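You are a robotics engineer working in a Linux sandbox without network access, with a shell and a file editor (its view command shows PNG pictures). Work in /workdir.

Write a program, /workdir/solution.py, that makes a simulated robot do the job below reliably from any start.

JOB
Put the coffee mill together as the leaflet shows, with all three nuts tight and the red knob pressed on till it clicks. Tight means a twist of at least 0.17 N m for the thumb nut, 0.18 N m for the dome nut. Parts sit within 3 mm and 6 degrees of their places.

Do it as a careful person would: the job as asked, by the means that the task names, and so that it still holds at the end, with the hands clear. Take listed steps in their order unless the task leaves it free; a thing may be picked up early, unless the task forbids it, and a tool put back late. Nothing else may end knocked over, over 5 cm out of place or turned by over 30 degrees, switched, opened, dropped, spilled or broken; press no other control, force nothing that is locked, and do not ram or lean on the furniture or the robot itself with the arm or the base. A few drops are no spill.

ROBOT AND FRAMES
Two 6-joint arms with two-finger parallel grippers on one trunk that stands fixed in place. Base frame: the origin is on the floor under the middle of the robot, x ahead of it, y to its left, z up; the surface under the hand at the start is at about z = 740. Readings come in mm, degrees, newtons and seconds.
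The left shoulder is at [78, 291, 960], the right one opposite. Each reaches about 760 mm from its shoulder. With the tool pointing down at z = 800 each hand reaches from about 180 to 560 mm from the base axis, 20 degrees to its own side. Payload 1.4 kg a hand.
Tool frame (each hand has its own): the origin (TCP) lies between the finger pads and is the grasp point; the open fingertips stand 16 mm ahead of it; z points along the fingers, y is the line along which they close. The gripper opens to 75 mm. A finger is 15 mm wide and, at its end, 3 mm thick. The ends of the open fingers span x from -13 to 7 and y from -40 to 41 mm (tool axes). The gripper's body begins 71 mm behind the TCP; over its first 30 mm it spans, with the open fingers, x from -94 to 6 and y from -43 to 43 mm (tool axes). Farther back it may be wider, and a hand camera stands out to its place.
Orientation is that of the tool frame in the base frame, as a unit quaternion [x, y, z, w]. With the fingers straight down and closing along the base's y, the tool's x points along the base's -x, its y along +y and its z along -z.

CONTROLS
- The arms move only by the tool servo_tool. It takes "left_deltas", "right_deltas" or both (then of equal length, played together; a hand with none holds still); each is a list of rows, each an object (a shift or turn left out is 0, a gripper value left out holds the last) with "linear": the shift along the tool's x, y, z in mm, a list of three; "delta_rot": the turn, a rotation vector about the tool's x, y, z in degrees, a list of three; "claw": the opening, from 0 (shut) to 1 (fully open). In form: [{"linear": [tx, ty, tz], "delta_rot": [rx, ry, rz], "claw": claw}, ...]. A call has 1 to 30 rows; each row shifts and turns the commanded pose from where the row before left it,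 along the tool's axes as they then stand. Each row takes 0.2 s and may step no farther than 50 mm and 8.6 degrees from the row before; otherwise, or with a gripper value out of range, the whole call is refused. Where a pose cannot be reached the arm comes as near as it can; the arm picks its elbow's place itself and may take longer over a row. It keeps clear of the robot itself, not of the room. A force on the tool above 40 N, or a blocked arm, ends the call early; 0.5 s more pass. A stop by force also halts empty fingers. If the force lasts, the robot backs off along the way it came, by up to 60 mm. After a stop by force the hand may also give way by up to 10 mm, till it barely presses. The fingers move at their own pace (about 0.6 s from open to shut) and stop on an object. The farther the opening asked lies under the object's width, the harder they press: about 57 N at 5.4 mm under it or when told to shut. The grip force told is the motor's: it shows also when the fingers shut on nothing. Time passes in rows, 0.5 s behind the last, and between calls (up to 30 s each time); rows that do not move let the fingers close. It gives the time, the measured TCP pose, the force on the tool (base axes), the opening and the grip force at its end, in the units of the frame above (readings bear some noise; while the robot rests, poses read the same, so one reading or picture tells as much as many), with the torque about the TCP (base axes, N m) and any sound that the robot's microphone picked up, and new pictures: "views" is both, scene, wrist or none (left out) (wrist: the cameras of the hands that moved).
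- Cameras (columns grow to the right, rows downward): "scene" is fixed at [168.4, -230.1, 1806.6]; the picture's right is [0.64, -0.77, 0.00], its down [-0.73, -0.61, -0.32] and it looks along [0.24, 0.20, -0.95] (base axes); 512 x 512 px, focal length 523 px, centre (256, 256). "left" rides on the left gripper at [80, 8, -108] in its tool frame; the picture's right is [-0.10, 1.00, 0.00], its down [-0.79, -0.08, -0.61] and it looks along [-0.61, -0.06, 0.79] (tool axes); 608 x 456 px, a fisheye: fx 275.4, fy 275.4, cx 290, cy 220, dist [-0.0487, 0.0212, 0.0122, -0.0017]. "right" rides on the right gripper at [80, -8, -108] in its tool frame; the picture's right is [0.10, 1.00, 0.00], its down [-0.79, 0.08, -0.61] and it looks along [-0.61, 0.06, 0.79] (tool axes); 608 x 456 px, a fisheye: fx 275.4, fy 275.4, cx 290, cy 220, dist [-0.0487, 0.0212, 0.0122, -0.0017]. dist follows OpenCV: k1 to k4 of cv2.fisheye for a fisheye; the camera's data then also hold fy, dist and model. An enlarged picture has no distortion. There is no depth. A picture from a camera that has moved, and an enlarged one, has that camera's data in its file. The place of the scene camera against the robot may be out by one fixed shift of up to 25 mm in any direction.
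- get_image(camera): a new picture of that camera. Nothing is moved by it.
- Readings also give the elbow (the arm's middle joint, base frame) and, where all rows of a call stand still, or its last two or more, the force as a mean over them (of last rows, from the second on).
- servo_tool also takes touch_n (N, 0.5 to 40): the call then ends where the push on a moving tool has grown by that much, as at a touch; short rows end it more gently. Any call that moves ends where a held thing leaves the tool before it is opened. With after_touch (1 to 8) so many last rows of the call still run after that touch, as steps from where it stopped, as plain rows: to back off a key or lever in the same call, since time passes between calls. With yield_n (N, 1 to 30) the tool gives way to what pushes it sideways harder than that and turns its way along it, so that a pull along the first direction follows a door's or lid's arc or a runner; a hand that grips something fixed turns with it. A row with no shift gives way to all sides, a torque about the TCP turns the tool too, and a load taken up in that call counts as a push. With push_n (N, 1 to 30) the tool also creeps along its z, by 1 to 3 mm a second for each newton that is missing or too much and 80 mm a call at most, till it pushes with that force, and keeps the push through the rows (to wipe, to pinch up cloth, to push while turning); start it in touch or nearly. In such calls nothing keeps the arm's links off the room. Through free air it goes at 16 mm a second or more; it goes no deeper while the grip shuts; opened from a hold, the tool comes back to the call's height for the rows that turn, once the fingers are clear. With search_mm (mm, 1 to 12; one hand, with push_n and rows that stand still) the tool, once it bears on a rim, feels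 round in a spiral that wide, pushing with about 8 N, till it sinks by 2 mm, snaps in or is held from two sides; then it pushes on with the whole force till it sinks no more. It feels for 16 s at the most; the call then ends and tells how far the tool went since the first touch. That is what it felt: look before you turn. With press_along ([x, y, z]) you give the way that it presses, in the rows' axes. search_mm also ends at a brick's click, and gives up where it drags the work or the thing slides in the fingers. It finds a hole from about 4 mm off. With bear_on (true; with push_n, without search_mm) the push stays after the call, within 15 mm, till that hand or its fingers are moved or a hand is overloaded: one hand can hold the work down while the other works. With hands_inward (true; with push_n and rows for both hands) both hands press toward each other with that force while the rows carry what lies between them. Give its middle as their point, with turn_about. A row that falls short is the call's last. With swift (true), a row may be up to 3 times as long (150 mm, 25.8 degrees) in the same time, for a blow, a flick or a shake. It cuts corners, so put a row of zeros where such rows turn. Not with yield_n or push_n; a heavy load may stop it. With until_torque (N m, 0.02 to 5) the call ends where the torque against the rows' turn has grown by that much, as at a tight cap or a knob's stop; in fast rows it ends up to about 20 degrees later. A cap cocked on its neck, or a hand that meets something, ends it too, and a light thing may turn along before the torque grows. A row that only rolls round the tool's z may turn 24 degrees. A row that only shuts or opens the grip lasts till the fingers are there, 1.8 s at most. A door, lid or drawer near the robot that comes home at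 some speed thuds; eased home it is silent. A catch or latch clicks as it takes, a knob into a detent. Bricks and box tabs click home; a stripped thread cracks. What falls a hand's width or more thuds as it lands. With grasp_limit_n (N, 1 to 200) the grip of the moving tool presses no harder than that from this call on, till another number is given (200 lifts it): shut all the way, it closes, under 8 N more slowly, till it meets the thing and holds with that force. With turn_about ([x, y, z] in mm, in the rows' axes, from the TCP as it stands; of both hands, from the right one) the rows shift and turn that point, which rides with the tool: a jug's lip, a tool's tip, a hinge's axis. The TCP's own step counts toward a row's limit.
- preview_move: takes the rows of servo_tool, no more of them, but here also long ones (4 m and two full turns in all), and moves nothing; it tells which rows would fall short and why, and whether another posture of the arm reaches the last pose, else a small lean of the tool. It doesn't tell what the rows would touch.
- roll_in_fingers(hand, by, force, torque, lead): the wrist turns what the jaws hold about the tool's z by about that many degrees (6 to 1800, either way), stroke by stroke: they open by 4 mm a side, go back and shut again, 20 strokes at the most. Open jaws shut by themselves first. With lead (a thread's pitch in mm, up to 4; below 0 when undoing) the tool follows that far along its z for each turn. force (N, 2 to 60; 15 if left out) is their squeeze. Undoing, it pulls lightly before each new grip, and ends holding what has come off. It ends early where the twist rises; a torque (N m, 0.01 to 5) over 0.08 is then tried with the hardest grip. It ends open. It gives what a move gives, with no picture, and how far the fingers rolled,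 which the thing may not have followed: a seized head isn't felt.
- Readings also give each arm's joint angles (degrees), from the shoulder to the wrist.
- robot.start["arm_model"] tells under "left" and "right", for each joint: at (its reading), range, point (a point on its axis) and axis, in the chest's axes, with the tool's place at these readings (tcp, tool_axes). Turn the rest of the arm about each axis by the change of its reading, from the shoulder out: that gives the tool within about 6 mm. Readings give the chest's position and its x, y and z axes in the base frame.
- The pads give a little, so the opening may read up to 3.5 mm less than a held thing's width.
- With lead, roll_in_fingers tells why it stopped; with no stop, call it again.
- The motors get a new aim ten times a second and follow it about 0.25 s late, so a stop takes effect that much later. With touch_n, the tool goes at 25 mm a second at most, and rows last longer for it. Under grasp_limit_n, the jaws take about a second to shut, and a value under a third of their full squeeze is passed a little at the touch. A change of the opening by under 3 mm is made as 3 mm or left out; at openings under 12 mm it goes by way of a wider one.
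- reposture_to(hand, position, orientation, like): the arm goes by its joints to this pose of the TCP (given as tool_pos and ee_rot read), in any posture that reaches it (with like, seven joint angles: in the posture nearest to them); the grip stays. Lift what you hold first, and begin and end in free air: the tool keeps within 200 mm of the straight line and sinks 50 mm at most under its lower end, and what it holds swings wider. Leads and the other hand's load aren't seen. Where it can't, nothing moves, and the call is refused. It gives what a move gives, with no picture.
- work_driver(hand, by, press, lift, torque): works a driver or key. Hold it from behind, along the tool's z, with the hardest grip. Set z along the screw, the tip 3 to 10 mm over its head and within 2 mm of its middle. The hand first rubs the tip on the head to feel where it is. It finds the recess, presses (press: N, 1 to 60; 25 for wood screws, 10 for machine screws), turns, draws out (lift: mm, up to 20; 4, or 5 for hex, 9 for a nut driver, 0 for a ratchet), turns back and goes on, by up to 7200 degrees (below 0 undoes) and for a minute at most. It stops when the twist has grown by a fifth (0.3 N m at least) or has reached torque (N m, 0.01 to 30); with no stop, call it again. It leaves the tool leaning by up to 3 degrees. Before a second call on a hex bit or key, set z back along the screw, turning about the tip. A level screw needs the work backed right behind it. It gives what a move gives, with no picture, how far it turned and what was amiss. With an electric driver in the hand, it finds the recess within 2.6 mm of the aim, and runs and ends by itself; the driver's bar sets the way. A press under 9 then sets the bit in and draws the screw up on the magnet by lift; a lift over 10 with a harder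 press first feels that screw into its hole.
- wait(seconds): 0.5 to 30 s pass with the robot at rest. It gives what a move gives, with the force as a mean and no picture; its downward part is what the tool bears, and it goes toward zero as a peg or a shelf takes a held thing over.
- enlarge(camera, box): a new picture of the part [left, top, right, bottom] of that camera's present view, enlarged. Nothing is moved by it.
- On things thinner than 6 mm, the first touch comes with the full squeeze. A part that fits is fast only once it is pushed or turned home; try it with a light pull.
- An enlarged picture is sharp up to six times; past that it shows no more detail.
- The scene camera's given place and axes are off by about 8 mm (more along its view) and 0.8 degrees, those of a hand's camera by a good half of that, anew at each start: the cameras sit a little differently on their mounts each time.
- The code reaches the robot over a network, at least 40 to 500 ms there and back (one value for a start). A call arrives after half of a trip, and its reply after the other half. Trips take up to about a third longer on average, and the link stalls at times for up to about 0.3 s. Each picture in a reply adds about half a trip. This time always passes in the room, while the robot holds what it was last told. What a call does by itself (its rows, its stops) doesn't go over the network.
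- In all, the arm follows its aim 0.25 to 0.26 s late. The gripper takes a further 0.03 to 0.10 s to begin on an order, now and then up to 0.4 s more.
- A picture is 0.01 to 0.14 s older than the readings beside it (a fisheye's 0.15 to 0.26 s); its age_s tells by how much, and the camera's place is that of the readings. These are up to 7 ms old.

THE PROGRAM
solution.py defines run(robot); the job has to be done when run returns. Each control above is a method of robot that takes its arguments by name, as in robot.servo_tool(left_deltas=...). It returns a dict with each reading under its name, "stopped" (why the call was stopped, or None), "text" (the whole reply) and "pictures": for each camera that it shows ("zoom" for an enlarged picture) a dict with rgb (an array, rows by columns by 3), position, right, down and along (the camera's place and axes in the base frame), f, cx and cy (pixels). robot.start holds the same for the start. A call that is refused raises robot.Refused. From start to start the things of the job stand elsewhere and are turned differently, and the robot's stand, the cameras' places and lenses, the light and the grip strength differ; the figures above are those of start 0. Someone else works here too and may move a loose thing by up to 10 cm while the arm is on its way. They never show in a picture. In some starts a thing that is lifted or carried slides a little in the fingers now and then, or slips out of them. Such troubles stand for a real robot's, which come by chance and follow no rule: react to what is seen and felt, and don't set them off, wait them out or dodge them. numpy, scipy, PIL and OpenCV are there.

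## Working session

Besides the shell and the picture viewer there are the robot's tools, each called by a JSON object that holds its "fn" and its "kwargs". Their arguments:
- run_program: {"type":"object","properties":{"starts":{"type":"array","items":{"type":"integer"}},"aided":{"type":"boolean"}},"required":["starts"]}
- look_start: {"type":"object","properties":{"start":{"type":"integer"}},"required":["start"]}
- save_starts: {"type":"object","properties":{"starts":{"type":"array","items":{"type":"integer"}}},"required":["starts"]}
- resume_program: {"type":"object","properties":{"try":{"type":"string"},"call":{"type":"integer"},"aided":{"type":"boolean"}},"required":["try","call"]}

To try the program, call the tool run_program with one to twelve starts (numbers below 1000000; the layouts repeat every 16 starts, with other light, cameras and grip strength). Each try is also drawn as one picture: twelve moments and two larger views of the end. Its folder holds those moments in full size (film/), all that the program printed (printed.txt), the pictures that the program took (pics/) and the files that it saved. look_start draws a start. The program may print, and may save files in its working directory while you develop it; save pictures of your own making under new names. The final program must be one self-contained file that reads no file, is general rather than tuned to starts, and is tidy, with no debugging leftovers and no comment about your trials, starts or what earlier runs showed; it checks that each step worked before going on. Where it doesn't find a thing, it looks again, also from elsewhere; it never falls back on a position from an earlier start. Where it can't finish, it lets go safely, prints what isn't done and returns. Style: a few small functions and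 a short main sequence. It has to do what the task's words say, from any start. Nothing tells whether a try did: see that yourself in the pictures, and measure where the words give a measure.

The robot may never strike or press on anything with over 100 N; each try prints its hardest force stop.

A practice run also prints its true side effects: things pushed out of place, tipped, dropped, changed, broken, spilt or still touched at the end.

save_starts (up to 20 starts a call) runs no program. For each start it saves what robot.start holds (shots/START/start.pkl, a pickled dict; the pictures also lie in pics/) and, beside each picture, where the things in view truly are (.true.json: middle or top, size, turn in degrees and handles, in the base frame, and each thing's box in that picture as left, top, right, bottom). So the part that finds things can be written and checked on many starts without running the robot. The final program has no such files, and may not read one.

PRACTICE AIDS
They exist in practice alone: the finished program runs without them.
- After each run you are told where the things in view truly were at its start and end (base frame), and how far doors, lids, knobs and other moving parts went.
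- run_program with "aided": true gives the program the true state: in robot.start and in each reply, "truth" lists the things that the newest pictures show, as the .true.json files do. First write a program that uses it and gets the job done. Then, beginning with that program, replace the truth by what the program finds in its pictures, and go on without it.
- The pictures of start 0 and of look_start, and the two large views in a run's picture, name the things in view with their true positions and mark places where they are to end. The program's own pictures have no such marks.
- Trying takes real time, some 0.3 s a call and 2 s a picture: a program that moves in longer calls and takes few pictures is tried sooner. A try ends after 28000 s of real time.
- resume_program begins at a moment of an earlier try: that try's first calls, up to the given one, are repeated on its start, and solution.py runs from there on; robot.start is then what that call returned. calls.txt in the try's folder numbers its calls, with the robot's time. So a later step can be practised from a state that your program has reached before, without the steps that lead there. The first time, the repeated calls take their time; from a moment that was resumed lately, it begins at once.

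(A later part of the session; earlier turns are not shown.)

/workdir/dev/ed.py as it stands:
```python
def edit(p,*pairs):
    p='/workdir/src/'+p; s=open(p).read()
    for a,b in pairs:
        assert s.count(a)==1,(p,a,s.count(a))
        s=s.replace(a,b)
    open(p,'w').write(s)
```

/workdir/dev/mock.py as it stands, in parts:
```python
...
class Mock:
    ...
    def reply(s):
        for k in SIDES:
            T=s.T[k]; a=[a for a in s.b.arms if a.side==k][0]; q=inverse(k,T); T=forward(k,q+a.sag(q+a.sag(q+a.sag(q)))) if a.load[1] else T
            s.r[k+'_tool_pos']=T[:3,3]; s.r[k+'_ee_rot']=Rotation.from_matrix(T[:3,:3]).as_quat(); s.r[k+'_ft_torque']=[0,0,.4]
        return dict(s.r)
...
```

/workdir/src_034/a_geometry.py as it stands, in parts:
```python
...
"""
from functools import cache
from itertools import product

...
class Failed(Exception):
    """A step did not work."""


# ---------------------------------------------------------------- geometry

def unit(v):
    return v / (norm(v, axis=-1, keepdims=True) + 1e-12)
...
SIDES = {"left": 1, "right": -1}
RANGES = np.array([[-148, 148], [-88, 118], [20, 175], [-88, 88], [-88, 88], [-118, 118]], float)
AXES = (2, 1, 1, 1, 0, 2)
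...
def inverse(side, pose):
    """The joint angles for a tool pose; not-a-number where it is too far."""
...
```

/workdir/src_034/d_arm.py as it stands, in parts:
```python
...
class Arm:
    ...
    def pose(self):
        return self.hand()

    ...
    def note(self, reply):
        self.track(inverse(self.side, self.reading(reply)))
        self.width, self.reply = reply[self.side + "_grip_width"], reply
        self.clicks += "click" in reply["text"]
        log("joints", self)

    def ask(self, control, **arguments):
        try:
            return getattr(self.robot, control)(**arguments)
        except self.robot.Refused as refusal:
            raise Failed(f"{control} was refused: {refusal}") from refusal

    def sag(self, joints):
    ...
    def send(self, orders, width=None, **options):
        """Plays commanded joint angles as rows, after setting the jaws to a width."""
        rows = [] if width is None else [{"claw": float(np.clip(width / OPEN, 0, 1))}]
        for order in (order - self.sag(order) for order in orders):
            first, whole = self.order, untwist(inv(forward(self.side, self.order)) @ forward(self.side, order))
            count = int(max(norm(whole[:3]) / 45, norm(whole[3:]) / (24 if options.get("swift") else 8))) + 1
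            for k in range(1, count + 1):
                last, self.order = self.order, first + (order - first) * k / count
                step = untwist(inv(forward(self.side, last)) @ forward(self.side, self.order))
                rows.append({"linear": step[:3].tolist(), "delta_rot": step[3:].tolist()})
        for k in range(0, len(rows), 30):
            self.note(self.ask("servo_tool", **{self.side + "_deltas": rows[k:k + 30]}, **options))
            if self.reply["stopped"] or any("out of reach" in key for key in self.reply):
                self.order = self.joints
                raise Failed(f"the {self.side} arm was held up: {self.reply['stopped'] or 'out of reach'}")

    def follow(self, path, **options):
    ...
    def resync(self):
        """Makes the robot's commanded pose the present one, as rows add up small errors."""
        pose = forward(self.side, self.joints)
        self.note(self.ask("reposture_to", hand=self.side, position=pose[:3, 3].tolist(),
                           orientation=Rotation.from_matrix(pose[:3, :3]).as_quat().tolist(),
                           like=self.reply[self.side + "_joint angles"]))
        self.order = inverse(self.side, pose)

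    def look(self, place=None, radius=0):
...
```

```bash
cd /workdir; cat dev/dev.py; cat dev/rep.py; cat dev/build.py dev/l.sh dev/v.sh dev/ed.py
```

```text
"""development harness: counts calls, logs views, saves states"""
import sys,os,pickle,time,subprocess
os.environ['OMP_NUM_THREADS']=os.environ['OPENBLAS_NUM_THREADS']='1'
sys.path.insert(0,'/workdir/dev')
if 'runs' not in os.getcwd(): subprocess.run([sys.executable,'/workdir/dev/build.py'])
import mill
from mill import *
cv2.setNumThreads(1)
np.set_printoptions(precision=2,suppress=True,linewidth=220)
class Proxy:
    def __init__(s,robot): s.robot=robot; s.start=robot.start; s.n=0; s.Refused=robot.Refused; s.truth={}; s.see(robot.start)
    def see(s,r):
        for t in r.get('truth') or []: s.truth.setdefault(t['name'],{})[0 if t['name']!='thumb nut' else tuple(t['centre'])]=t
    def __getattr__(s,k):
        if k.startswith('__') or k=='robot': raise AttributeError(k)
        def f(**kw):
            r=getattr(s.robot,k)(**kw); s.n+=1; s.see(r); s.last=r; return r
        return f
    def __getstate__(s): return dict(n=s.n,truth=s.truth,start=None)
    def __setstate__(s,d): s.__dict__.update(d)
def _vstate(s):
    d=dict(s.__dict__); d['rgb']=cv2.imencode('.png',d['rgb'])[1]; d.pop('vivid'); d['grains']={}; d['copies']={}; return d
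def _vset(s,d):
    View.__init__(s,dict(rgb=cv2.imdecode(d.pop('rgb'),1),f=0,cx=0,cy=0),None); s.__dict__.update(d)
View.__getstate__=_vstate; View.__setstate__=_vset
def save(name,obj): pickle.dump(obj,open(name+'.pkl','wb'))
def load(path): return pickle.load(open(path,'rb'))
def draw(v,shape,T,others=(),im=None):
    if im is None: im=(255*(v.rgb[:,:,::-1]/255.)**.7).astype(np.uint8).copy()
    P,u,n=v.edges(shape,T,others)
    if len(u):
        e,w=v.match(u,n,2)
        for p,ee,ww in zip(u,e,w): cv2.circle(im,tuple((p*16).astype(int)),12,(0,255,0) if abs(ee)<1.5 and ww>.3 else(255,0,255),-1,cv2.LINE_AA,4)
    return im
def plain(v): return (255*(v.rgb[::-1,::-1,::-1]/255.)**.7).astype(np.uint8).copy()
NAMES={'case':'mill case','drawer':'grounds drawer','spindle':'burr spindle','ring burr':'ring burr','hopper':'copper hopper','bush':'bearing bush','lid':'hopper lid','collar':'notched collar','crank':'mill crank','thumb nut':'thumb nut','dome nut':'dome nut','knob':'crank knob'}
def true_pose(name,t): return on_mat(*t['centre'][:2],t['yaw'])@shift(*{'drawer':(0,-39),'crank':(-41,0)}.get(name,(0,0)))
def _tstate(s):
    d=dict(s.__dict__)
    if s.kind in SHAPES: d['shape']=None
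    return d
def _tset(s,d):
    s.__dict__.update(dict(seat=None,astray=False)|d)
    if s.shape is None: s.shape=SHAPES[s.kind]
Thing.__getstate__=_tstate; Thing.__setstate__=_tset
ROBOT=[None]; COUNT=[0]
def _log(tag,*a):
    n=ROBOT[0].n if ROBOT[0] else 0
    if tag=='joints':
        r=a[0].reply; sd=a[0].side
        if ROBOT[0]: open('joints.txt','a').write(' '.join('%.3f'%x for x in [n,r.get('clock',0),SIDES[sd],*a[0].joints,*a[0].order,*r[sd+'_contact_force'],*r[sd+'_ft_torque'],a[0].width])+'\n')
    elif tag=='done':
        if ROBOT[0]: mark(str(sum(t.fitted for t in a[1].things)),a[1]); print('== done',a[0],'clock',ROBOT[0].last.get('clock'))
    elif tag=='mishap':
        tb=traceback.extract_tb(a[0].__traceback__); say(f'[{n}] !!',a[0],'<'+' '.join(f.name for f in tb[2:])+'>')
        if not isinstance(a[0],Failed): print(traceback.format_exc())
    elif len(a)>1 and isinstance(a[1],View):
        part,v,T,found,others=a[:5]; COUNT[0]+=1
        d=untwist(inv(part.pose@frame(part.shape.middle()))@T@frame(part.shape.middle()))
        print(f'[{n}] {tag} {part.kind} #{COUNT[0]} found {found:.2f} moved {np.round(d,1)} at {np.round(T[:3,3],1)} lean {lean(T):.1f}',*a[5:])
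        if ROBOT[0]:
            os.makedirs('v',exist_ok=True); cv2.imwrite(f'v/{COUNT[0]:03d}.jpg',draw(v,part.shape,T,others)[::-1,::-1])
    else: print(f'[{n}] {tag}',*[np.round(x,2) if isinstance(x,(float,np.ndarray)) else x for x in a])
mill.log=log=_log
def begin(robot,state=None):
    """returns proxy and bench; state: path of a checkpoint"""
    robot=Proxy(robot); ROBOT[0]=robot; sys.stdout=open('log.txt','a',buffering=1)
    if state is None: return robot,None
    robot.n,b=load('/workdir/runs/'+state+'.pkl')
    for a in b.arms: a.robot=robot; a.__dict__.update(dict(haven=None,bound_for=None,shunned=[],clicks=0)|a.__dict__); a.reply=robot.start
    b.__dict__.setdefault('last_seen',b.case.middle()); b.mishaps=0
    for t in b.named('trunk'): t.shape=TRUNK
    return robot,b
def mark(name,b): save(name,(ROBOT[0].n,b)); print('== checkpoint',name,ROBOT[0].n)
def peek(name,arm,place=None,radius=0):
    v=arm.look(place,radius); os.makedirs('v',exist_ok=True); cv2.imwrite(f'v/{name}.jpg',plain(v)); return v
def _astate(s):
    d=dict(s.__dict__); d['reply']=None; d['lens']={k:(v if k!='rgb' else np.zeros((456,608,3),np.uint8)[:456]) for k,v in d['lens'].items()}; return d
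Arm.__getstate__=_astate
import traceback
def attempt(f,*a,**k):
    try: f(*a,**k); return True
    except Exception as e: print('!!',traceback.format_exc()); say('!!',ROBOT[0].n,repr(e)); return False
def brief(r,side): return {k:v for k,v in r.items() if k not in('text','pictures','truth') and not k.startswith(('chest','left' if side=='right' else 'right')) and 'elbow' not in k}
START=int(os.getcwd().split('start')[-1]) if 'start' in os.getcwd() else -1
def say(*a): print(*a); print(*a,file=sys.__stdout__)

def full(robot):
    robot,_=begin(robot); _s=mill.survey; first=[1]
    def survey(b,*a):
        _s(b,*a)
        if first: first.pop(); mark('0',b); missing(b) and say('missing',missing(b))
    mill.survey=survey
    _note=Arm.note
    def note(s,r):
        _note(s,r)
        if any('sound' in k for k in r) or 'microphone' in r['text']: print(f'[{robot.n}] SOUND',[(k,v) for k,v in r.items() if 'ound' in k],r['text'][-200:].replace('\n',' '))
    Arm.note=note
    attempt(mill.run,robot); say(open('log.txt').read().strip().split('\n')[-1][:100] if 0 else [l for l in open('log.txt') if l.startswith(('Stopped','The mill'))],'cpu',round(time.process_time()))
"""rebuilds the views of a run from its pictures"""
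from dev import *
import glob,json
def picture(f):
    d=json.load(open(f[:-4]+'.json')); d['rgb']=cv2.imread(f)[:,:,::-1].copy(); return d
def views(run,arms,upto=10**9,since=0):
    run='/workdir/runs/'+run
    calls=[int(l.split()[0]) for l in open(run+'/calls.txt') if l.split()[-1] in('get_image','enlarge')]
    pics=sorted([f for f in glob.glob(run+'/pics/*.png') if not os.path.basename(f).startswith('000')],key=lambda f:int(os.path.basename(f).split('_')[0]))
    J=np.loadtxt(run+'/joints.txt',ndmin=2); calls=calls[len(calls)-len(pics):] if len(calls)>len(pics) else calls
    out={}; k=0
    for n,f in zip(calls,pics):
        if n>upto: break
        while k<len(J) and J[k,0]<n:
            a=arms[int(J[k,2]<0)]; a.track(J[k,3:9]); a.width=J[k,21]; k+=1
        if n<since: continue
        p=picture(f); a=min(arms,key=lambda a:norm(apply(forward(a.side,a.joints),a.mount[:3,3])-p['position']))
        v=View(p,a.camera(),hand_shape(round(a.width)).placed(a.pose)); v.arm,v.joints,v.flank=a,a.joints,a.flank; out[n]=v
    return out
def show(ims,cols=4,scale=.6):
    import m; m.montage([np.ascontiguousarray(i[::-1,::-1]) for i in ims],'/workdir/dev/m.png',cols,scale)
import glob,sys,re
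src='\n\n'.join(open(f).read().rstrip('\n')+'\n' for f in sorted(glob.glob('/workdir/src/*.py')))
open('/workdir/dev/mill.py','w').write(src+'\n\ndef log(*a): pass\n')
if len(sys.argv)>1: open('/workdir/solution.py','w').write(re.sub(r'(?m)^ *log\(.*\n','',src))
#!/bin/bash
# l.sh RUN from to: compact log
awk -v a=$2 -v b=$3 '{ if (match($0,/^\[[0-9]+\]/)) n=substr($0,2,RLENGTH-2)+0; if (n>=a && n<=b) print }' /workdir/runs/$1/log.txt | grep -v -E "route|^  File|^    |Traceback|^$" | sed -E 's/\[ +/[/g; s/ +/ /g; s/ \]/]/g; s/\. / /g; s/\.\]/]/g; s/found //; s/moved /d/' | cut -c1-${W:-150}
#!/bin/bash
# v.sh COLS SCALE [run dir] [names...]: montage of logged overlays
d=${3:-$(ls -d /workdir/runs/* | tail -1)}; [ -d "$d" ] || d=$(ls -d /workdir/runs/$3* | tail -1)
c=$1; s=$2; shift; shift; shift
if [ $# -gt 0 ]; then f=""; for n in "$@"; do f="$f $(ls $d/v/$n.jpg)"; done; else f=$(ls $d/v/*.jpg); fi
python /workdir/dev/m.py $c $s $f
def edit(p,*pairs):
    p='/workdir/src/'+p; s=open(p).read()
    for a,b in pairs:
        assert s.count(a)==1,(p,a,s.count(a))
        s=s.replace(a,b)
    open(p,'w').write(s)
```

```bash
cd /workdir; nproc; free -g | head -2; for s in 16 18 19 21 25 26 28 30; do echo "== $s"; grep -E "^\[[0-9]+\] (stroke|firm|ends|nut |started|!!)|== done" runs/034_start$s/log.txt | awk '{ if ($2=="stroke") printf "%s ", $3; else if ($2=="firm") printf "F%s ", $3; else if ($2=="nut") { n=split($0,a,"["); split(a[n],b," "); printf "(h%s) ", b[3] } else if ($2=="done") printf "\n<%s> ", $3; else if ($2=="!!") printf "!! "; else printf "%s%s%s ", $2, $3, $4 }' | grep -E "ends" | cut -c1-900; done
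```

```text
2
               total        used        free      shared  buff/cache   available
Mem:               3           0           3           0           0           3
== 16
== 18
<hopper> ends[60 started[0.55 (h5.52) 0.08 0.1 0.08 0.05 (h4.47) 0.07 0.06 0.05 0.08 (h3.52) 0.07 0.1 0.07 0.04 (h4.12) 0.06 0.05 0.09 0.09 (h2.5) 0.08 0.17 !! ends[75 (h1.14) 0.12 0.09 !! ends[45 (h2.7) 0.12 0.17 0.08 0.06 (h3.13) !! ends[105-15] (h2.34) 0.08 0.11 0.08 0.17 (h2.86) 0.1 0.11 0.11 0.16 (h2.85) 0.13 0.12 !! ends[15 (h2.89) 0.11 0.09 0.13 0.12 (h2.9) 0.13 0.11 0.12 0.08 (h3.53) !! ends[13515] (h3.37) 0.08 0.1 0.07 0.15 (h4.06) 0.12 0.09 0.16 0.09 (h3.52) 0.12 0.13 0.04 0.09 (h4.12) 0.12 0.13 0.2 0.13 (h4.09) 0.13 0.1 0.1 0.15 (h4.11) 0.12 0.16 0.17 0.14 (h3.98) 0.12 0.13 0.14 0.15 (h3.57) 0.15 0.11 0.16 0.08 (h3.8) 0.15 0.13 0.18 0.07 (h3.96) 0.15 0.13 0.17 0.16 (h4.) 0.13 0.23 0.14 0.17 (h3.85) 0.17 0.19 0.16 0.13 (h3.8) 0.21 0.18 0.18 0.19 (h3.88) 0.21 0.22 0.12 0.17 F0.41 (h3.66) !! ends[-15 (h2.33) 0.17 0.21 0.21 0.21 (h3.62) 0.18 0.21 0.2 0.14 (h3.97) 0.18 0.23 0.18 0.
<thumb> ends[65 started[1.83 (h3.57) 0.09 0.08 0.05 0.07 (h2.45) 0.05 0.08 0.06 0.1 (h1.77) 0.07 0.07 0.09 0.04 (h1.09) 0.08 0.07 0.06 0.06 (h0.43) F0.08 F0.09 F0.06 F0.04 F0.12 F0.07 F0.06 F0.06 F0.08 F0.05 F0.05 F0.02 F0.07 F0.04 F0.05 F0.02 F0.02 F0.05 F0.04 F0.06 F0.06 F0.05 F0.04 F0.11 F0.12 !! ends[30 (h1.58) !! ends[90 (h2.19) !! ends[0 (h2.42) 0.19 0.2 0.11 0.14 (h1.56) !! ends[11510] (h2.15) !! ends[55 (h2.47) !! ends[55 (h1.45) !! 
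== 19
== 21
<hopper> ends[40 started[0.07 (h5.89) 0.09 0.05 0.09 0.06 (h5.31) 0.09 0.07 0.06 0.08 (h4.68) 0.07 0.06 0.1 0.09 (h3.63) 0.08 0.1 0.06 0.09 (h2.98) 0.08 0.05 0.11 0.12 (h2.6) 0.04 0.06 0.09 0.03 (h2.34) 0.07 0.02 0.06 0.2 (h1.52) 0.23 0.22 0.22 0.24 (h1.54) 0.21 0.18 0.18 0.26 (h1.49) 0.27 0.22 0.22 0.23 (h1.29) 0.21 0.16 0.21 0.21 (h1.43) 0.27 0.25 0.27 0.23 (h1.5) 0.21 0.28 0.25 0.23 (h1.39) 0.28 0.25 0.27 0.23 (h1.56) 0.22 0.24 0.25 0.24 (h1.44) 0.23 0.24 0.21 0.28 (h1.34) 0.21 0.19 0.18 0.16 (h1.42) 0.23 0.2 0.2 0.16 (h1.41) 0.11 0.19 0.21 0.15 F0.25 F0.63 (h-0.54) !! ends[50 (h1.41) 0.2 0.25 0.25 0.19 (h1.05) 0.25 0.24 0.2 0.27 (h1.32) 0.31 0.26 0.25 0.17 (h1.06) 0.28 0.29 0.28 0.24 (h1.1) 0.25 0.27 0.27 0.28 (h0.93) 0.27 0.25 0.25 0.22 (h0.96) 0.15 0.21 0.27 0.27 (h0.96) 0.27 0.32 0.25 0.3 (h0.99) 0.29 0.26 0.22 0.29 (h0.78) 0.29 0.28 0.26 0.28 (h1.1) 0.27 0.28 0.23 0.22 (h0.91) 0.
<thumb> ends[75 started[1.64 (h4.66) 0.06 0.05 0.02 0.07 (h3.84) 0.04 0.08 0.06 0.03 (h2.88) 0.02 0.04 0.06 0.03 (h1.82) 0.0 0.04 0.0 0.01 (h1.03) 0.21 0.19 0.12 (h1.16) 0.08 0.2 0.15 0.1 (h0.86) 0.07 0.13 !! ends[45 (h0.64) 0.17 0.15 (h0.86) 0.19 0.13 0.11 (h1.01) !! ends[105-15] (h0.7) 0.14 !! ends[15 (h0.54) 0.14 0.13 (h0.67) 0.12 0.14 (h0.88) 0.08 0.09 0.07 (h0.93) 0.1 0.07 0.08 (h0.92) 0.15 0.1 0.14 (h0.81) !! ends[13515] (h0.54) 0.19 0.16 (h0.94) 0.25 0.12 0.14 (h0.94) 0.13 0.16 0.03 (h0.82) 0.09 -0.02 0.1 (h0.91) 0.09 0.09 0.05 (h0.79) !! ends[45 (h0.98) 0.24 0.24 0.19 (h1.02) 0.16 0.18 0.2 (h1.) 0.18 0.16 0.24 (h0.82) 0.14 0.15 0.15 (h0.91) !! ends[75 (h1.13) 0.29 0.17 0.22 0.18 (h1.) 0.2 0.22 0.18 (h1.) !! 
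== 25
<hopper> ends[65 started[1.78 (h5.67) 0.08 0.11 0.08 0.05 (h4.68) 0.05 0.07 0.1 0.05 (h3.47) 0.11 0.12 0.08 0.06 (h2.4) 0.1 0.11 0.06 0.1 (h1.05) 0.06 0.19 0.13 (h0.63) 0.16 0.16 (h0.72) 0.17 0.14 (h1.02) 0.2 0.22 0.15 (h0.82) 0.24 0.21 (h0.71) 0.29 0.23 (h0.68) 0.27 0.25 (h0.73) 0.19 0.21 (h0.62) 0.21 0.25 !! ends[40 (h0.82) 0.13 !! ends[85 (h0.93) 0.13 0.14 0.15 (h0.81) !! ends[115-5] (h0.95) 0.19 0.22 !! ends[10 (h1.16) 0.22 0.24 !! ends[-20 (h0.77) 0.21 0.17 (h0.87) 0.13 !! ends[14525] (h0.8) 0.19 !! 
== 26
<hopper> ends[45 started[1.8 (h5.23) 0.05 0.07 0.07 0.09 (h4.14) 0.02 0.05 0.08 0.06 (h3.03) 0.08 0.05 0.06 0.07 (h2.28) 0.07 0.06 0.11 0.08 (h1.06) 0.1 0.08 0.05 0.13 (h0.3) F0.4 (h0.25) 
<thumb> ends[40 started[-0.64 (h4.94) 0.05 0.09 0.04 0.06 (h4.19) 0.03 0.04 0.05 0.07 (h3.79) 0.07 0.08 0.07 0.04 (h3.17) 0.1 0.04 0.04 0.07 (h2.51) 0.07 0.03 0.06 0.08 (h1.69) 0.09 0.08 0.04 0.13 (h1.16) 0.06 0.13 0.23 0.22 (h0.3) F0.23 F0.22 F0.18 F0.46 (h0.76) 
<crank> !! ends[30 started[-0.86 (h5.86) 0.04 0.11 0.13 0.07 (h3.22) 0.09 0.08 0.06 0.08 (h0.89) 0.12 (h0.06) F0.1 F0.16 F0.16 F0.28 F0.17 F0.14 F0.44 (h0.16) 
== 28
<hopper> ends[55 started[-0.07 (h4.79) 0.06 0.05 0.07 0.07 (h4.24) 0.06 0.08 0.07 0.13 (h3.35) 0.08 0.06 0.13 0.06 (h2.33) 0.09 0.06 0.09 0.13 (h1.34) 0.06 0.04 0.11 0.04 (h0.5) F0.07 F0.04 F0.28 F0.3 (h1.52) 
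<thumb> ends[60 started[1.23 (h5.44) 0.08 0.12 0.08 0.01 (h4.6) 0.02 0.09 0.06 0.07 (h3.8) 0.09 0.06 0.07 0.1 (h2.81) 0.15 0.04 0.06 0.07 (h1.91) 0.05 0.07 0.09 0.18 (h1.21) 0.25 0.11 0.16 0.18 (h1.42) 0.17 0.16 0.2 0.25 (h1.6) 0.24 0.25 0.26 0.23 (h0.41) F0.1 !! ends[40 (h1.64) 0.39 0.37 0.4 0.37 (h1.62) !! ends[85 (h1.47) 0.36 0.34 0.36 0.31 (h1.52) 0.32 0.38 0.35 0.34 (h1.55) 0.32 0.32 0.38 0.4 (h1.52) 0.29 0.35 0.41 0.36 (h1.6) 0.36 0.34 0.33 0.39 (h1.59) 0.34 0.35 0.34 0.32 (h1.48) 0.35 0.32 0.36 0.35 (h1.53) 0.32 0.34 0.32 0.35 (h1.52) 0.32 0.35 0.34 0.34 (h1.55) 0.35 0.37 0.36 0.31 (h1.5) 0.35 0.38 0.35 0.35 (h1.55) 0.32 0.37 0.35 0.39 (h1.42) 0.32 0.32 0.36 0.33 (h1.58) 0.36 0.35 0.39 0.29 F0.55 (h0.66) 
<crank> ends[140-95] started[-1.49 started[2. (h5.86) 0.06 0.08 0.07 0.07 (h3.11) 0.08 0.08 0.1 0.04 (h1.23) 0.16 (h0.39) F0.15 F0.16 F0.22 F0.22 F0.2 F0.59 !! !! ends[15 (h-0.37) F0.42 (h0.92) 
== 30
```

```bash
cd /workdir/dev; grep -n "done thumb\|done bush" ../runs/034_start26/log.txt; awk '/done thumb/{c++} c==2' ../runs/034_start26/log.txt | awk '/done bush/{exit} {print}' | grep -v -E "route|refit" | sed -E 's/\[ +/[/g; s/ +/ /g; s/ \]/]/g' | cut -c1-170 | head -50; cat mock.py | head -70
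```

```text
307:== done thumb nut clock 1016.8
387:== done thumb nut clock 1331.1
497:== done bush clock None
== done thumb nut clock 1331.1
[591] mounted hopper #153 found 0.88 moved [-0.1 0. -0.3 0.3 -0.3 0.1] at [376.9 139.7 840.1] lean 0.3 [-0.25 -0.47 -0.18 0.32 -0.29 -0.17]
[591] fetch bush left 8.0
[595] locate bush #154 found 0.98 moved [3.5 2.2 0.7 0.1 -0.1 0.3] at [348.5 -156.1 741.2] lean 0.1
[599] locate bush #155 found 0.92 moved [-1.7 -1.2 0.4 0.1 -0.1 0.2] at [346.9 -157.3 741.6] lean 0.2
[607] shut bush 19.8 [0.25 0.34 -0.29 -0.37 -0.32 0.03]
[611] base spindle #158 found 0.82 moved [-0.2 -0.6 0. 0.6 -0.2 1.3] at [376.2 138.5 819.4] lean 0.3
[611] miss [0.99 -3.24 71.29 -0.74 -0.6 -1.1]
[615] base spindle #161 found 0.84 moved [0.1 -0.2 -0. 0.2 0.1 -1.8] at [376.5 139.4 820.1] lean 0.2
[615] miss [-0.45 -0.29 59.56 -0.88 -0.7 5.2]
[616] lower 51.5 [-0.88 -2.33 50.85 -0.06 -0.1 0.14]
[617] lower 36.85 [-0.11 -1.18 38.02 -0.33 -0.36 -0.05]
[618] lower 24.02 [-0.2 -1.88 23.69 -0.31 -0.29 -0.1]
[619] lower 9.69 [-0.55 -1.56 10.05 -0.02 -0.14 -0.09]
[620] lower -2 [-0.57 -1.7 7.31 -0.36 -0.16 -0.1]
[621] lower -2 [-0.35 -1.6 7.22 -0.76 -0.23 0.05]
[622] lower -2 [-0.02 -1.38 7.21 -0.8 -0.34 -0.04]
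[623] lower -2 [0.05 -1.31 7.21 -0.8 -0.34 -0.08]
[627] base spindle #164 found 0.79 moved [-0.2 -0.3 0. 0.3 -0.2 1.2] at [377. 140.1 819.2] lean 0.3
[627] mounted bush #165 found 0.95 moved [1.2 1. 3. 0.7 1.3 1.2] at [377.6 140.6 883.9] lean 0.8 [1. 0.23 10.22 -0.41 1. -0.08]
mishap: the bush is not on its seat
[627] !! the bush is not on its seat <assemble mount_bush mount>
[635] case case #166 found 0.93 moved [1.2 -0.3 0.2 -0.5 -0.2 -0.1] at [375.9 140.2 740.2] lean 0.6
[637] mounted hopper #168 found 0.86 moved [0. -0.2 0. 0.2 -0.4 -0.1] at [376. 139.7 839.8] lean 0.2 [-0.08 -0.57 -0.16 0.24 -0.43 -0.3]
[637] fetch bush left 0.0
[642] base spindle #170 found 0.78 moved [-0.2 0.1 -0. -0.1 -0.2 -0.8] at [377.2 137.1 820.9] lean 0.3
[642] mounted bush #171 found 0.93 moved [-2.3 -0.6 -0.6 0.7 -1.5 -0.8] at [376.8 136.7 885.1] lean 0.2 [-0.74 -0.21 9.72 0.28 -0.31 -0.08]
[645] base spindle #173 found 0.78 moved [-0.2 -0.1 -0. 0.1 -0.2 -0.3] at [377.6 139.6 820.4] lean 0.2
[645] mounted bush #174 found 0.90 moved [0.1 -0. -1.1 0.2 -0.3 -0.3] at [377.2 139.1 883.5] lean 0.8 [-0.45 -0.03 8.63 0.36 -0.53 -0.09]
[647] shut bush 19.4 [-0.44 0.44 0.84 -0.5 -0.07 -0.04]
[649] slipped bush #175 found 0.61 moved [0.9 1.3 -4.1 -0.8 1.8 10.] at [375.9 140.4 939.3] lean 1.2
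[651] base spindle #178 found 0.87 moved [0.1 0.4 -0. -0.4 0.1 -3.3] at [377.3 138.9 820.] lean 0.2
[651] slipped bush #179 found 0.80 moved [2. 1. -3. -0.9 1.3 -10.] at [378.6 141.3 943.] lean 1.3
[651] miss [0.11 1.46 71.18 0.48 -0.09 3.84]
[660] base spindle #182 found 0.90 moved [-0. 0.1 0. -0.1 -0. 0.2] at [377.5 139.6 819.3] lean 0.2
[660] slipped bush #183 found 0.78 moved [1.7 0.9 -2.4 -0.5 1.2 10.] at [378.6 139.6 932.7] lean 1.9
[660] miss [-0.16 -0.47 61.45 -0.9 0.58 -3.04]
[661] lower 51.5 [1.72 0.09 50.19 -0.25 0.06 0.04]
[662] lower 36.19 [0.53 0.33 36.44 -0.27 -0. 0.04]
[663] lower 22.44 [0.45 0.31 23.97 -0.29 -0.05 0.16]
[664] lower 9.97 [0.04 -0.17 12.08 -0.29 -0.05 0.15]
[665] lower -2 [-0.37 0.19 1.29 -0.28 -0.05 -0.18]
[669] base spindle #186 found 0.81 moved [0.3 0.1 0. -0.1 0.3 -0.1] at [377.1 139.1 819.7] lean 0.4
[669] mounted bush #187 found 0.90 moved [-0.8 -0.2 1.6 0.5 -1.6 -0.1] at [376.1 139.4 877.] lean 1.9 [-0.81 -0.11 2.89 0.55 -1.64 -0.18]
mishap: the bush is not on its seat
[669] !! the bush is not on its seat <assemble mount_bush mount>
[676] case case #188 found 0.92 moved [-0.5 -2.1 0.4 -0.6 -0. 0.2] at [376.4 141.1 740.4] lean 0.6
[678] mounted hopper #190 found 0.85 moved [-0.4 0.2 -0.1 0.3 -0.5 -0.] at [376.6 139.9 839.4] lean 0.4 [-0.3 -0.29 -0.3 0.34 -0.48 -0.35]
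[678] fetch bush left 8.0
[682] base spindle #192 found 0.80 moved [0.3 0.1 0. -0.1 0.3 0.9] at [376.5 138.7 819.8] lean 0.3
"""kinematic mock: checks the planning logic on the saved layouts"""
import os; os.environ['OMP_NUM_THREADS']=os.environ['OPENBLAS_NUM_THREADS']='1'
from dev import *
import dev, lay
class Mock:
    class Refused(Exception): pass
    def __init__(s,S):
        s.start=load(f'/workdir/shots/{S}/start.pkl'); s.r=dict(s.start); s.r['text']=''; s.r['stopped']=None; s.t=0; s.expect=0; s.b=None; s.hits=set()
        s.T={k:frame(s.start[k+'_tool_pos'],Rotation.from_quat(s.start[k+'_ee_rot']).as_rotvec(degrees=True)) for k in SIDES}
    def reply(s):
        for k in SIDES:
            T=s.T[k]; a=[a for a in s.b.arms if a.side==k][0]; q=inverse(k,T); T=forward(k,q+a.sag(q+a.sag(q+a.sag(q)))) if a.load[1] else T
            s.r[k+'_tool_pos']=T[:3,3]; s.r[k+'_ee_rot']=Rotation.from_matrix(T[:3,:3]).as_quat(); s.r[k+'_ft_torque']=[0,0,.4]
        return dict(s.r)
    def reposture_to(s,**k): s.t+=1.5; return s.reply()
    def servo_tool(s,**k):
        s.t+=.7
        for side in SIDES:
            a=[a for a in s.b.arms if a.side==side][0]
            for row in k.get(side+'_deltas',[]):
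                s.t+=.2
                if 'claw' in row: s.r[side+'_grip_width']=max(row['claw']*75,s.expect if row['claw']*75<s.expect else 0)
                if 'linear' in row:
                    s.T[side]=s.T[side]@frame(row['linear'],row['delta_rot']); q=inverse(side,s.T[side])
                    if leeway(q)<0: s.hits.add(('LIMIT',side))
                    elif CHECK:
                        q=q+a.sag(q+a.sag(q+a.sag(q))); H=a.hand(q); load=s.b.carried(a); P=apply(H,gripper(round(s.r[side+'_grip_width'])).skin)
                        for t in s.b.things:
                            if t in load: continue
                            g=t.gap(P)
                            if g<-1.5 and not(t.kind=='crank' and s.r[side+'_grip_width']<31 and norm(apply(inv(t.pose),H[:3,3])[:2])>50) and not(t.kind in('thumb nut','dome nut','drawer') and t.carrier) and not(t is s.b.case and s.r[side+'_grip_width']>40 and abs(apply(inv(t.pose),H[:3,3])[2]-110)<15): s.hits.add(('hand',t.kind,round(g)))
                            for l in load:
                                if t.carrier is None and t is not s.b.case and t.gap(apply(H@l.local,l.shape.skin))<0: s.hits.add((l.kind,t.kind))
        return s.reply()
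CHECK=len(sys.argv)>2
def layout(S,arms,robot):
    ts=lay.things(S); back={v:k for k,v in NAMES.items()}
    t=[t for t in ts if t['name']=='mill case'][0]; b=Bench(arms,true_pose('case',t)); robot.b=b
    LY=frame((0,0,12.9),(0,78,0))@shift(z=-20)
    for t in ts:
        k=back.get(t['name'])
        if k=='knob': b.things.append(Thing(k,resting(k,(*t['centre'][:2],MAT),t['yaw']+90,78)))
        elif k and k!='case': b.things.append(Thing(k,true_pose(k,t)))
        elif t['name']=='spindle rest': b.things.append(Thing('block',true_pose('b',t)))
    if not b.named('block'): b.things.append(Thing('block',on_mat(535,-128)))
    bx,by=b.named('block')[0].pose[:2,3]; mid=by+150; fx=bx+65
    b.things.append(Thing('leaflet',on_mat(fx,mid+54*(S==2)),Shape().solid([(x,y,z) for x,z in((0,0),(-4,8),(130,268),(195,0)) for y in(-215,215)])))
    b.bounds=np.array([[max(158,fx-400),mid-325],[fx+195,mid+325]])
    b.things.append(Thing('kerb',on_mat(0,mid+325+165),Shape().block((100,800),(-150,150),(0,50))))
    return b
def go(S):
    mill.FRICTION=np.full(6,.01)
    robot=Mock(S); Arm.find_fingers=lambda s:None
    arms=[Arm(robot,s) for s in SIDES]; b=layout(S,arms,robot)
    def look(s,*a): robot.t+=.5
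    Arm.look=look
    for n in('locate','see_mill','see_spindle','see_square','see_crank','find_case'): setattr(mill,n,lambda *a:None)
    mill.see_held=lambda *a:1
    def see(s,view,span):
        s.part.put(s.part.pose,s.base if s.part.kind=='knob' else b.case)
        if s.part.kind=='crank': s.part.put(drooping(s.pose(0,yaw=s.miss()[5]))[2],b.case)
    Seat.see=see
    def see_nut(s):
        s.nut.put(s.seat.pose(s.height),b.case)
        if s.nut.kind=='dome nut' and s.height<1: c=b.named('crank')[0]; c.local=frame((0,0,172),(0,0,heading(c.local[:3,0])))
    Screwing.see_nut=see_nut
    def take_(bench,part,grip): robot.expect=0; grip.arm.jaws(grip.opening); robot.expect=grip.width; take(bench,part,grip)
    mill.take=take_
    if not hasattr(Fitting,'hand0'):
        Fitting.hand0=Fitting.hand; Fitting.hand=lambda s,h,*a,**k: s.hand0(max(h,0),*a,**k)
```

```bash
cd /workdir/dev; grep -h -o "held up: .*<" ../runs/034_start*/log.txt | sort | uniq -c; grep -h "heard" ../runs/035_start*/log.txt | head -3 | cut -c1-300; python - <<'E'
from ed import edit
edit('a_geometry.py',
("from functools import cache\n","from contextlib import suppress\nfrom functools import cache\n"),
('''    """A step did not work."""
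''','''    """A step did not work."""


class Slipped(Failed):
    """What the fingers held has left them."""
'''),
("[[-148, 148], ","[[-80, 80], "))
edit('d_arm.py',
('''        self.clicks += "click" in reply["text"]
''',''),
('''            return getattr(self.robot, control)(**arguments)
        except self.robot.Refused as refusal:
            raise Failed(f"{control} was refused: {refusal}") from refusal
''','''            reply = getattr(self.robot, control)(**arguments)
        except self.robot.Refused as refusal:
            raise Failed(f"{control} was refused: {refusal}") from refusal
        self.clicks += any(sound in str(reply.get("heard")) for sound in ("click", "snap"))
        return reply
'''),
('''            if self.reply["stopped"] or any("out of reach" in key for key in self.reply):
                self.order = self.joints
                raise Failed(f"the {self.side} arm was held up: {self.reply['stopped'] or 'out of reach'}")
''','''            trouble = self.reply["stopped"] or any("out of reach" in key for key in self.reply) and "out of reach"
            if trouble:
                self.order = self.joints
                self.resync()
                raise (Slipped if "left the tool" in trouble else Failed)(f"the {self.side} arm was held up: {trouble}")
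'''),
('''        self.note(self.ask("reposture_to", hand=self.side, position=pose[:3, 3].tolist(),
                           orientation=Rotation.from_matrix(pose[:3, :3]).as_quat().tolist(),
                           like=self.reply[self.side + "_joint angles"]))
        self.order = inverse(self.side, pose)
''','''        with suppress(Failed):
            self.note(self.ask("reposture_to", hand=self.side, position=pose[:3, 3].tolist(),
                               orientation=Rotation.from_matrix(pose[:3, :3]).as_quat().tolist(),
                               like=self.reply[self.side + "_joint angles"]))
            self.order = inverse(self.side, pose)
'''))
E
grep -n "leeway" ../src/*.py | cut -c1-170
```

```text
      3 held up: out of reach <
      1 held up: stopped in row 12 (right hand): the held thing left the tool; the commanded pose is now the measured one <
      1 held up: stopped in row 2 (left hand): the held thing left the tool; the commanded pose is now the measured one <
      1 held up: stopped in row 24 (left hand): the arm was blocked; the commanded pose is now the measured one <
      2 held up: stopped in row 3 (left hand): the held thing left the tool; the commanded pose is now the measured one <
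      1 held up: stopped in row 4 (left hand): the force on the tool passed its limit at 42 N (the readings are from after the stop); the commanded pose is now the measured one <
      2 held up: stopped in row 4 (right hand): the held thing left the tool; the commanded pose is now the measured one <
      4 held up: stopped in row 5 (left hand): the held thing left the tool; the commanded pose is now the measured one <
      1 held up: stopped in row 5 (right hand): the force on the tool passed its limit at 40 N (the readings are from after the stop); the commanded pose is now the measured one <
      6 held up: stopped in row 5 (right hand): the held thing left the tool; the commanded pose is now the measured one <
      1 held up: stopped in row 6 (left hand): the held thing left the tool; the commanded pose is now the measured one <
      4 held up: stopped in row 6 (right hand): the held thing left the tool; the commanded pose is now the measured one <
      3 held up: stopped in row 7 (left hand): the held thing left the tool; the commanded pose is now the measured one <
      3 held up: stopped in row 7 (right hand): the held thing left the tool; the commanded pose is now the measured one <
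      1 held up: stopped in row 8 (left hand): the held thing left the tool; the commanded pose is now the measured one <assemble <
      2 held up: stopped in row 8 (right hand): the held thing left the tool; the commanded pose is now the measured one <
      1 held up: stopped in row 9 (left hand): the held thing left the tool; the commanded pose is now the measured one <
      1 held up: stopped in row 9 (right hand): the held thing left the tool; the commanded pose is now the measured one <
[135] TEXT ['heard'] clock: 296.4 | left_tool_pos: [277.6, -103.9, 803.9] | left_ee_rot: [0.197, 0.98, 0.008, 0.002] | left_contact_force: [-2.0, 1.0, 18.3] | left_ft_torque: [-0.02, -0.04, 0.05] | left_grip_width: 6.0 | left_finger_force: 0.6 | left_joint angles: [58.7, 60.0, 0.0, 54.8, 65.9, 90.8,
[166] TEXT ['heard'] clock: 349.1 | left_tool_pos: [285.9, 381.6, 1038.4] | left_ee_rot: [-0.169, 0.982, 0.016, 0.085] | left_contact_force: [-0.4, 0.2, 0.0] | left_ft_torque: [-0.03, 0.0, 0.0] | left_grip_width: 75.1 | left_finger_force: 0.1 | left_joint angles: [-19.7, -5.0, 0.0, 95.0, 80.0, 90.1,
../src/a_geometry.py:148:def leeway(joints):
../src/d_arm.py:120:        if min(leeway(joints) for joints in path) < 0:
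../src/f_world.py:59:        if leeway(higher) > 2:
../src/f_world.py:133:        if leeway(goal) < 0:
../src/f_world.py:147:            if not arm.busy and leeway(inverse(arm.side, pose)) > 0 and leeway(arm.solve(pose)) > 3:
../src/g_survey.py:36:        if leeway(arm.solve(pose)) > 4 and gap(apply(pose, gripper(OPEN).skin), TRUNK.solids) > 25:
../src/i_handling.py:63:        if any(leeway(inverse(self.arm.side, above(hand, -15))) < -10 for hand in hands[::2]):
../src/i_handling.py:70:        spare = min(map(leeway, postures)) - 2
../src/k_screwing.py:49:            spare = min(leeway(self.arm.solve(hand)), self.bench.room(apply(hand, skin[skin[:, 2] < 5]), [self.nut]))
```

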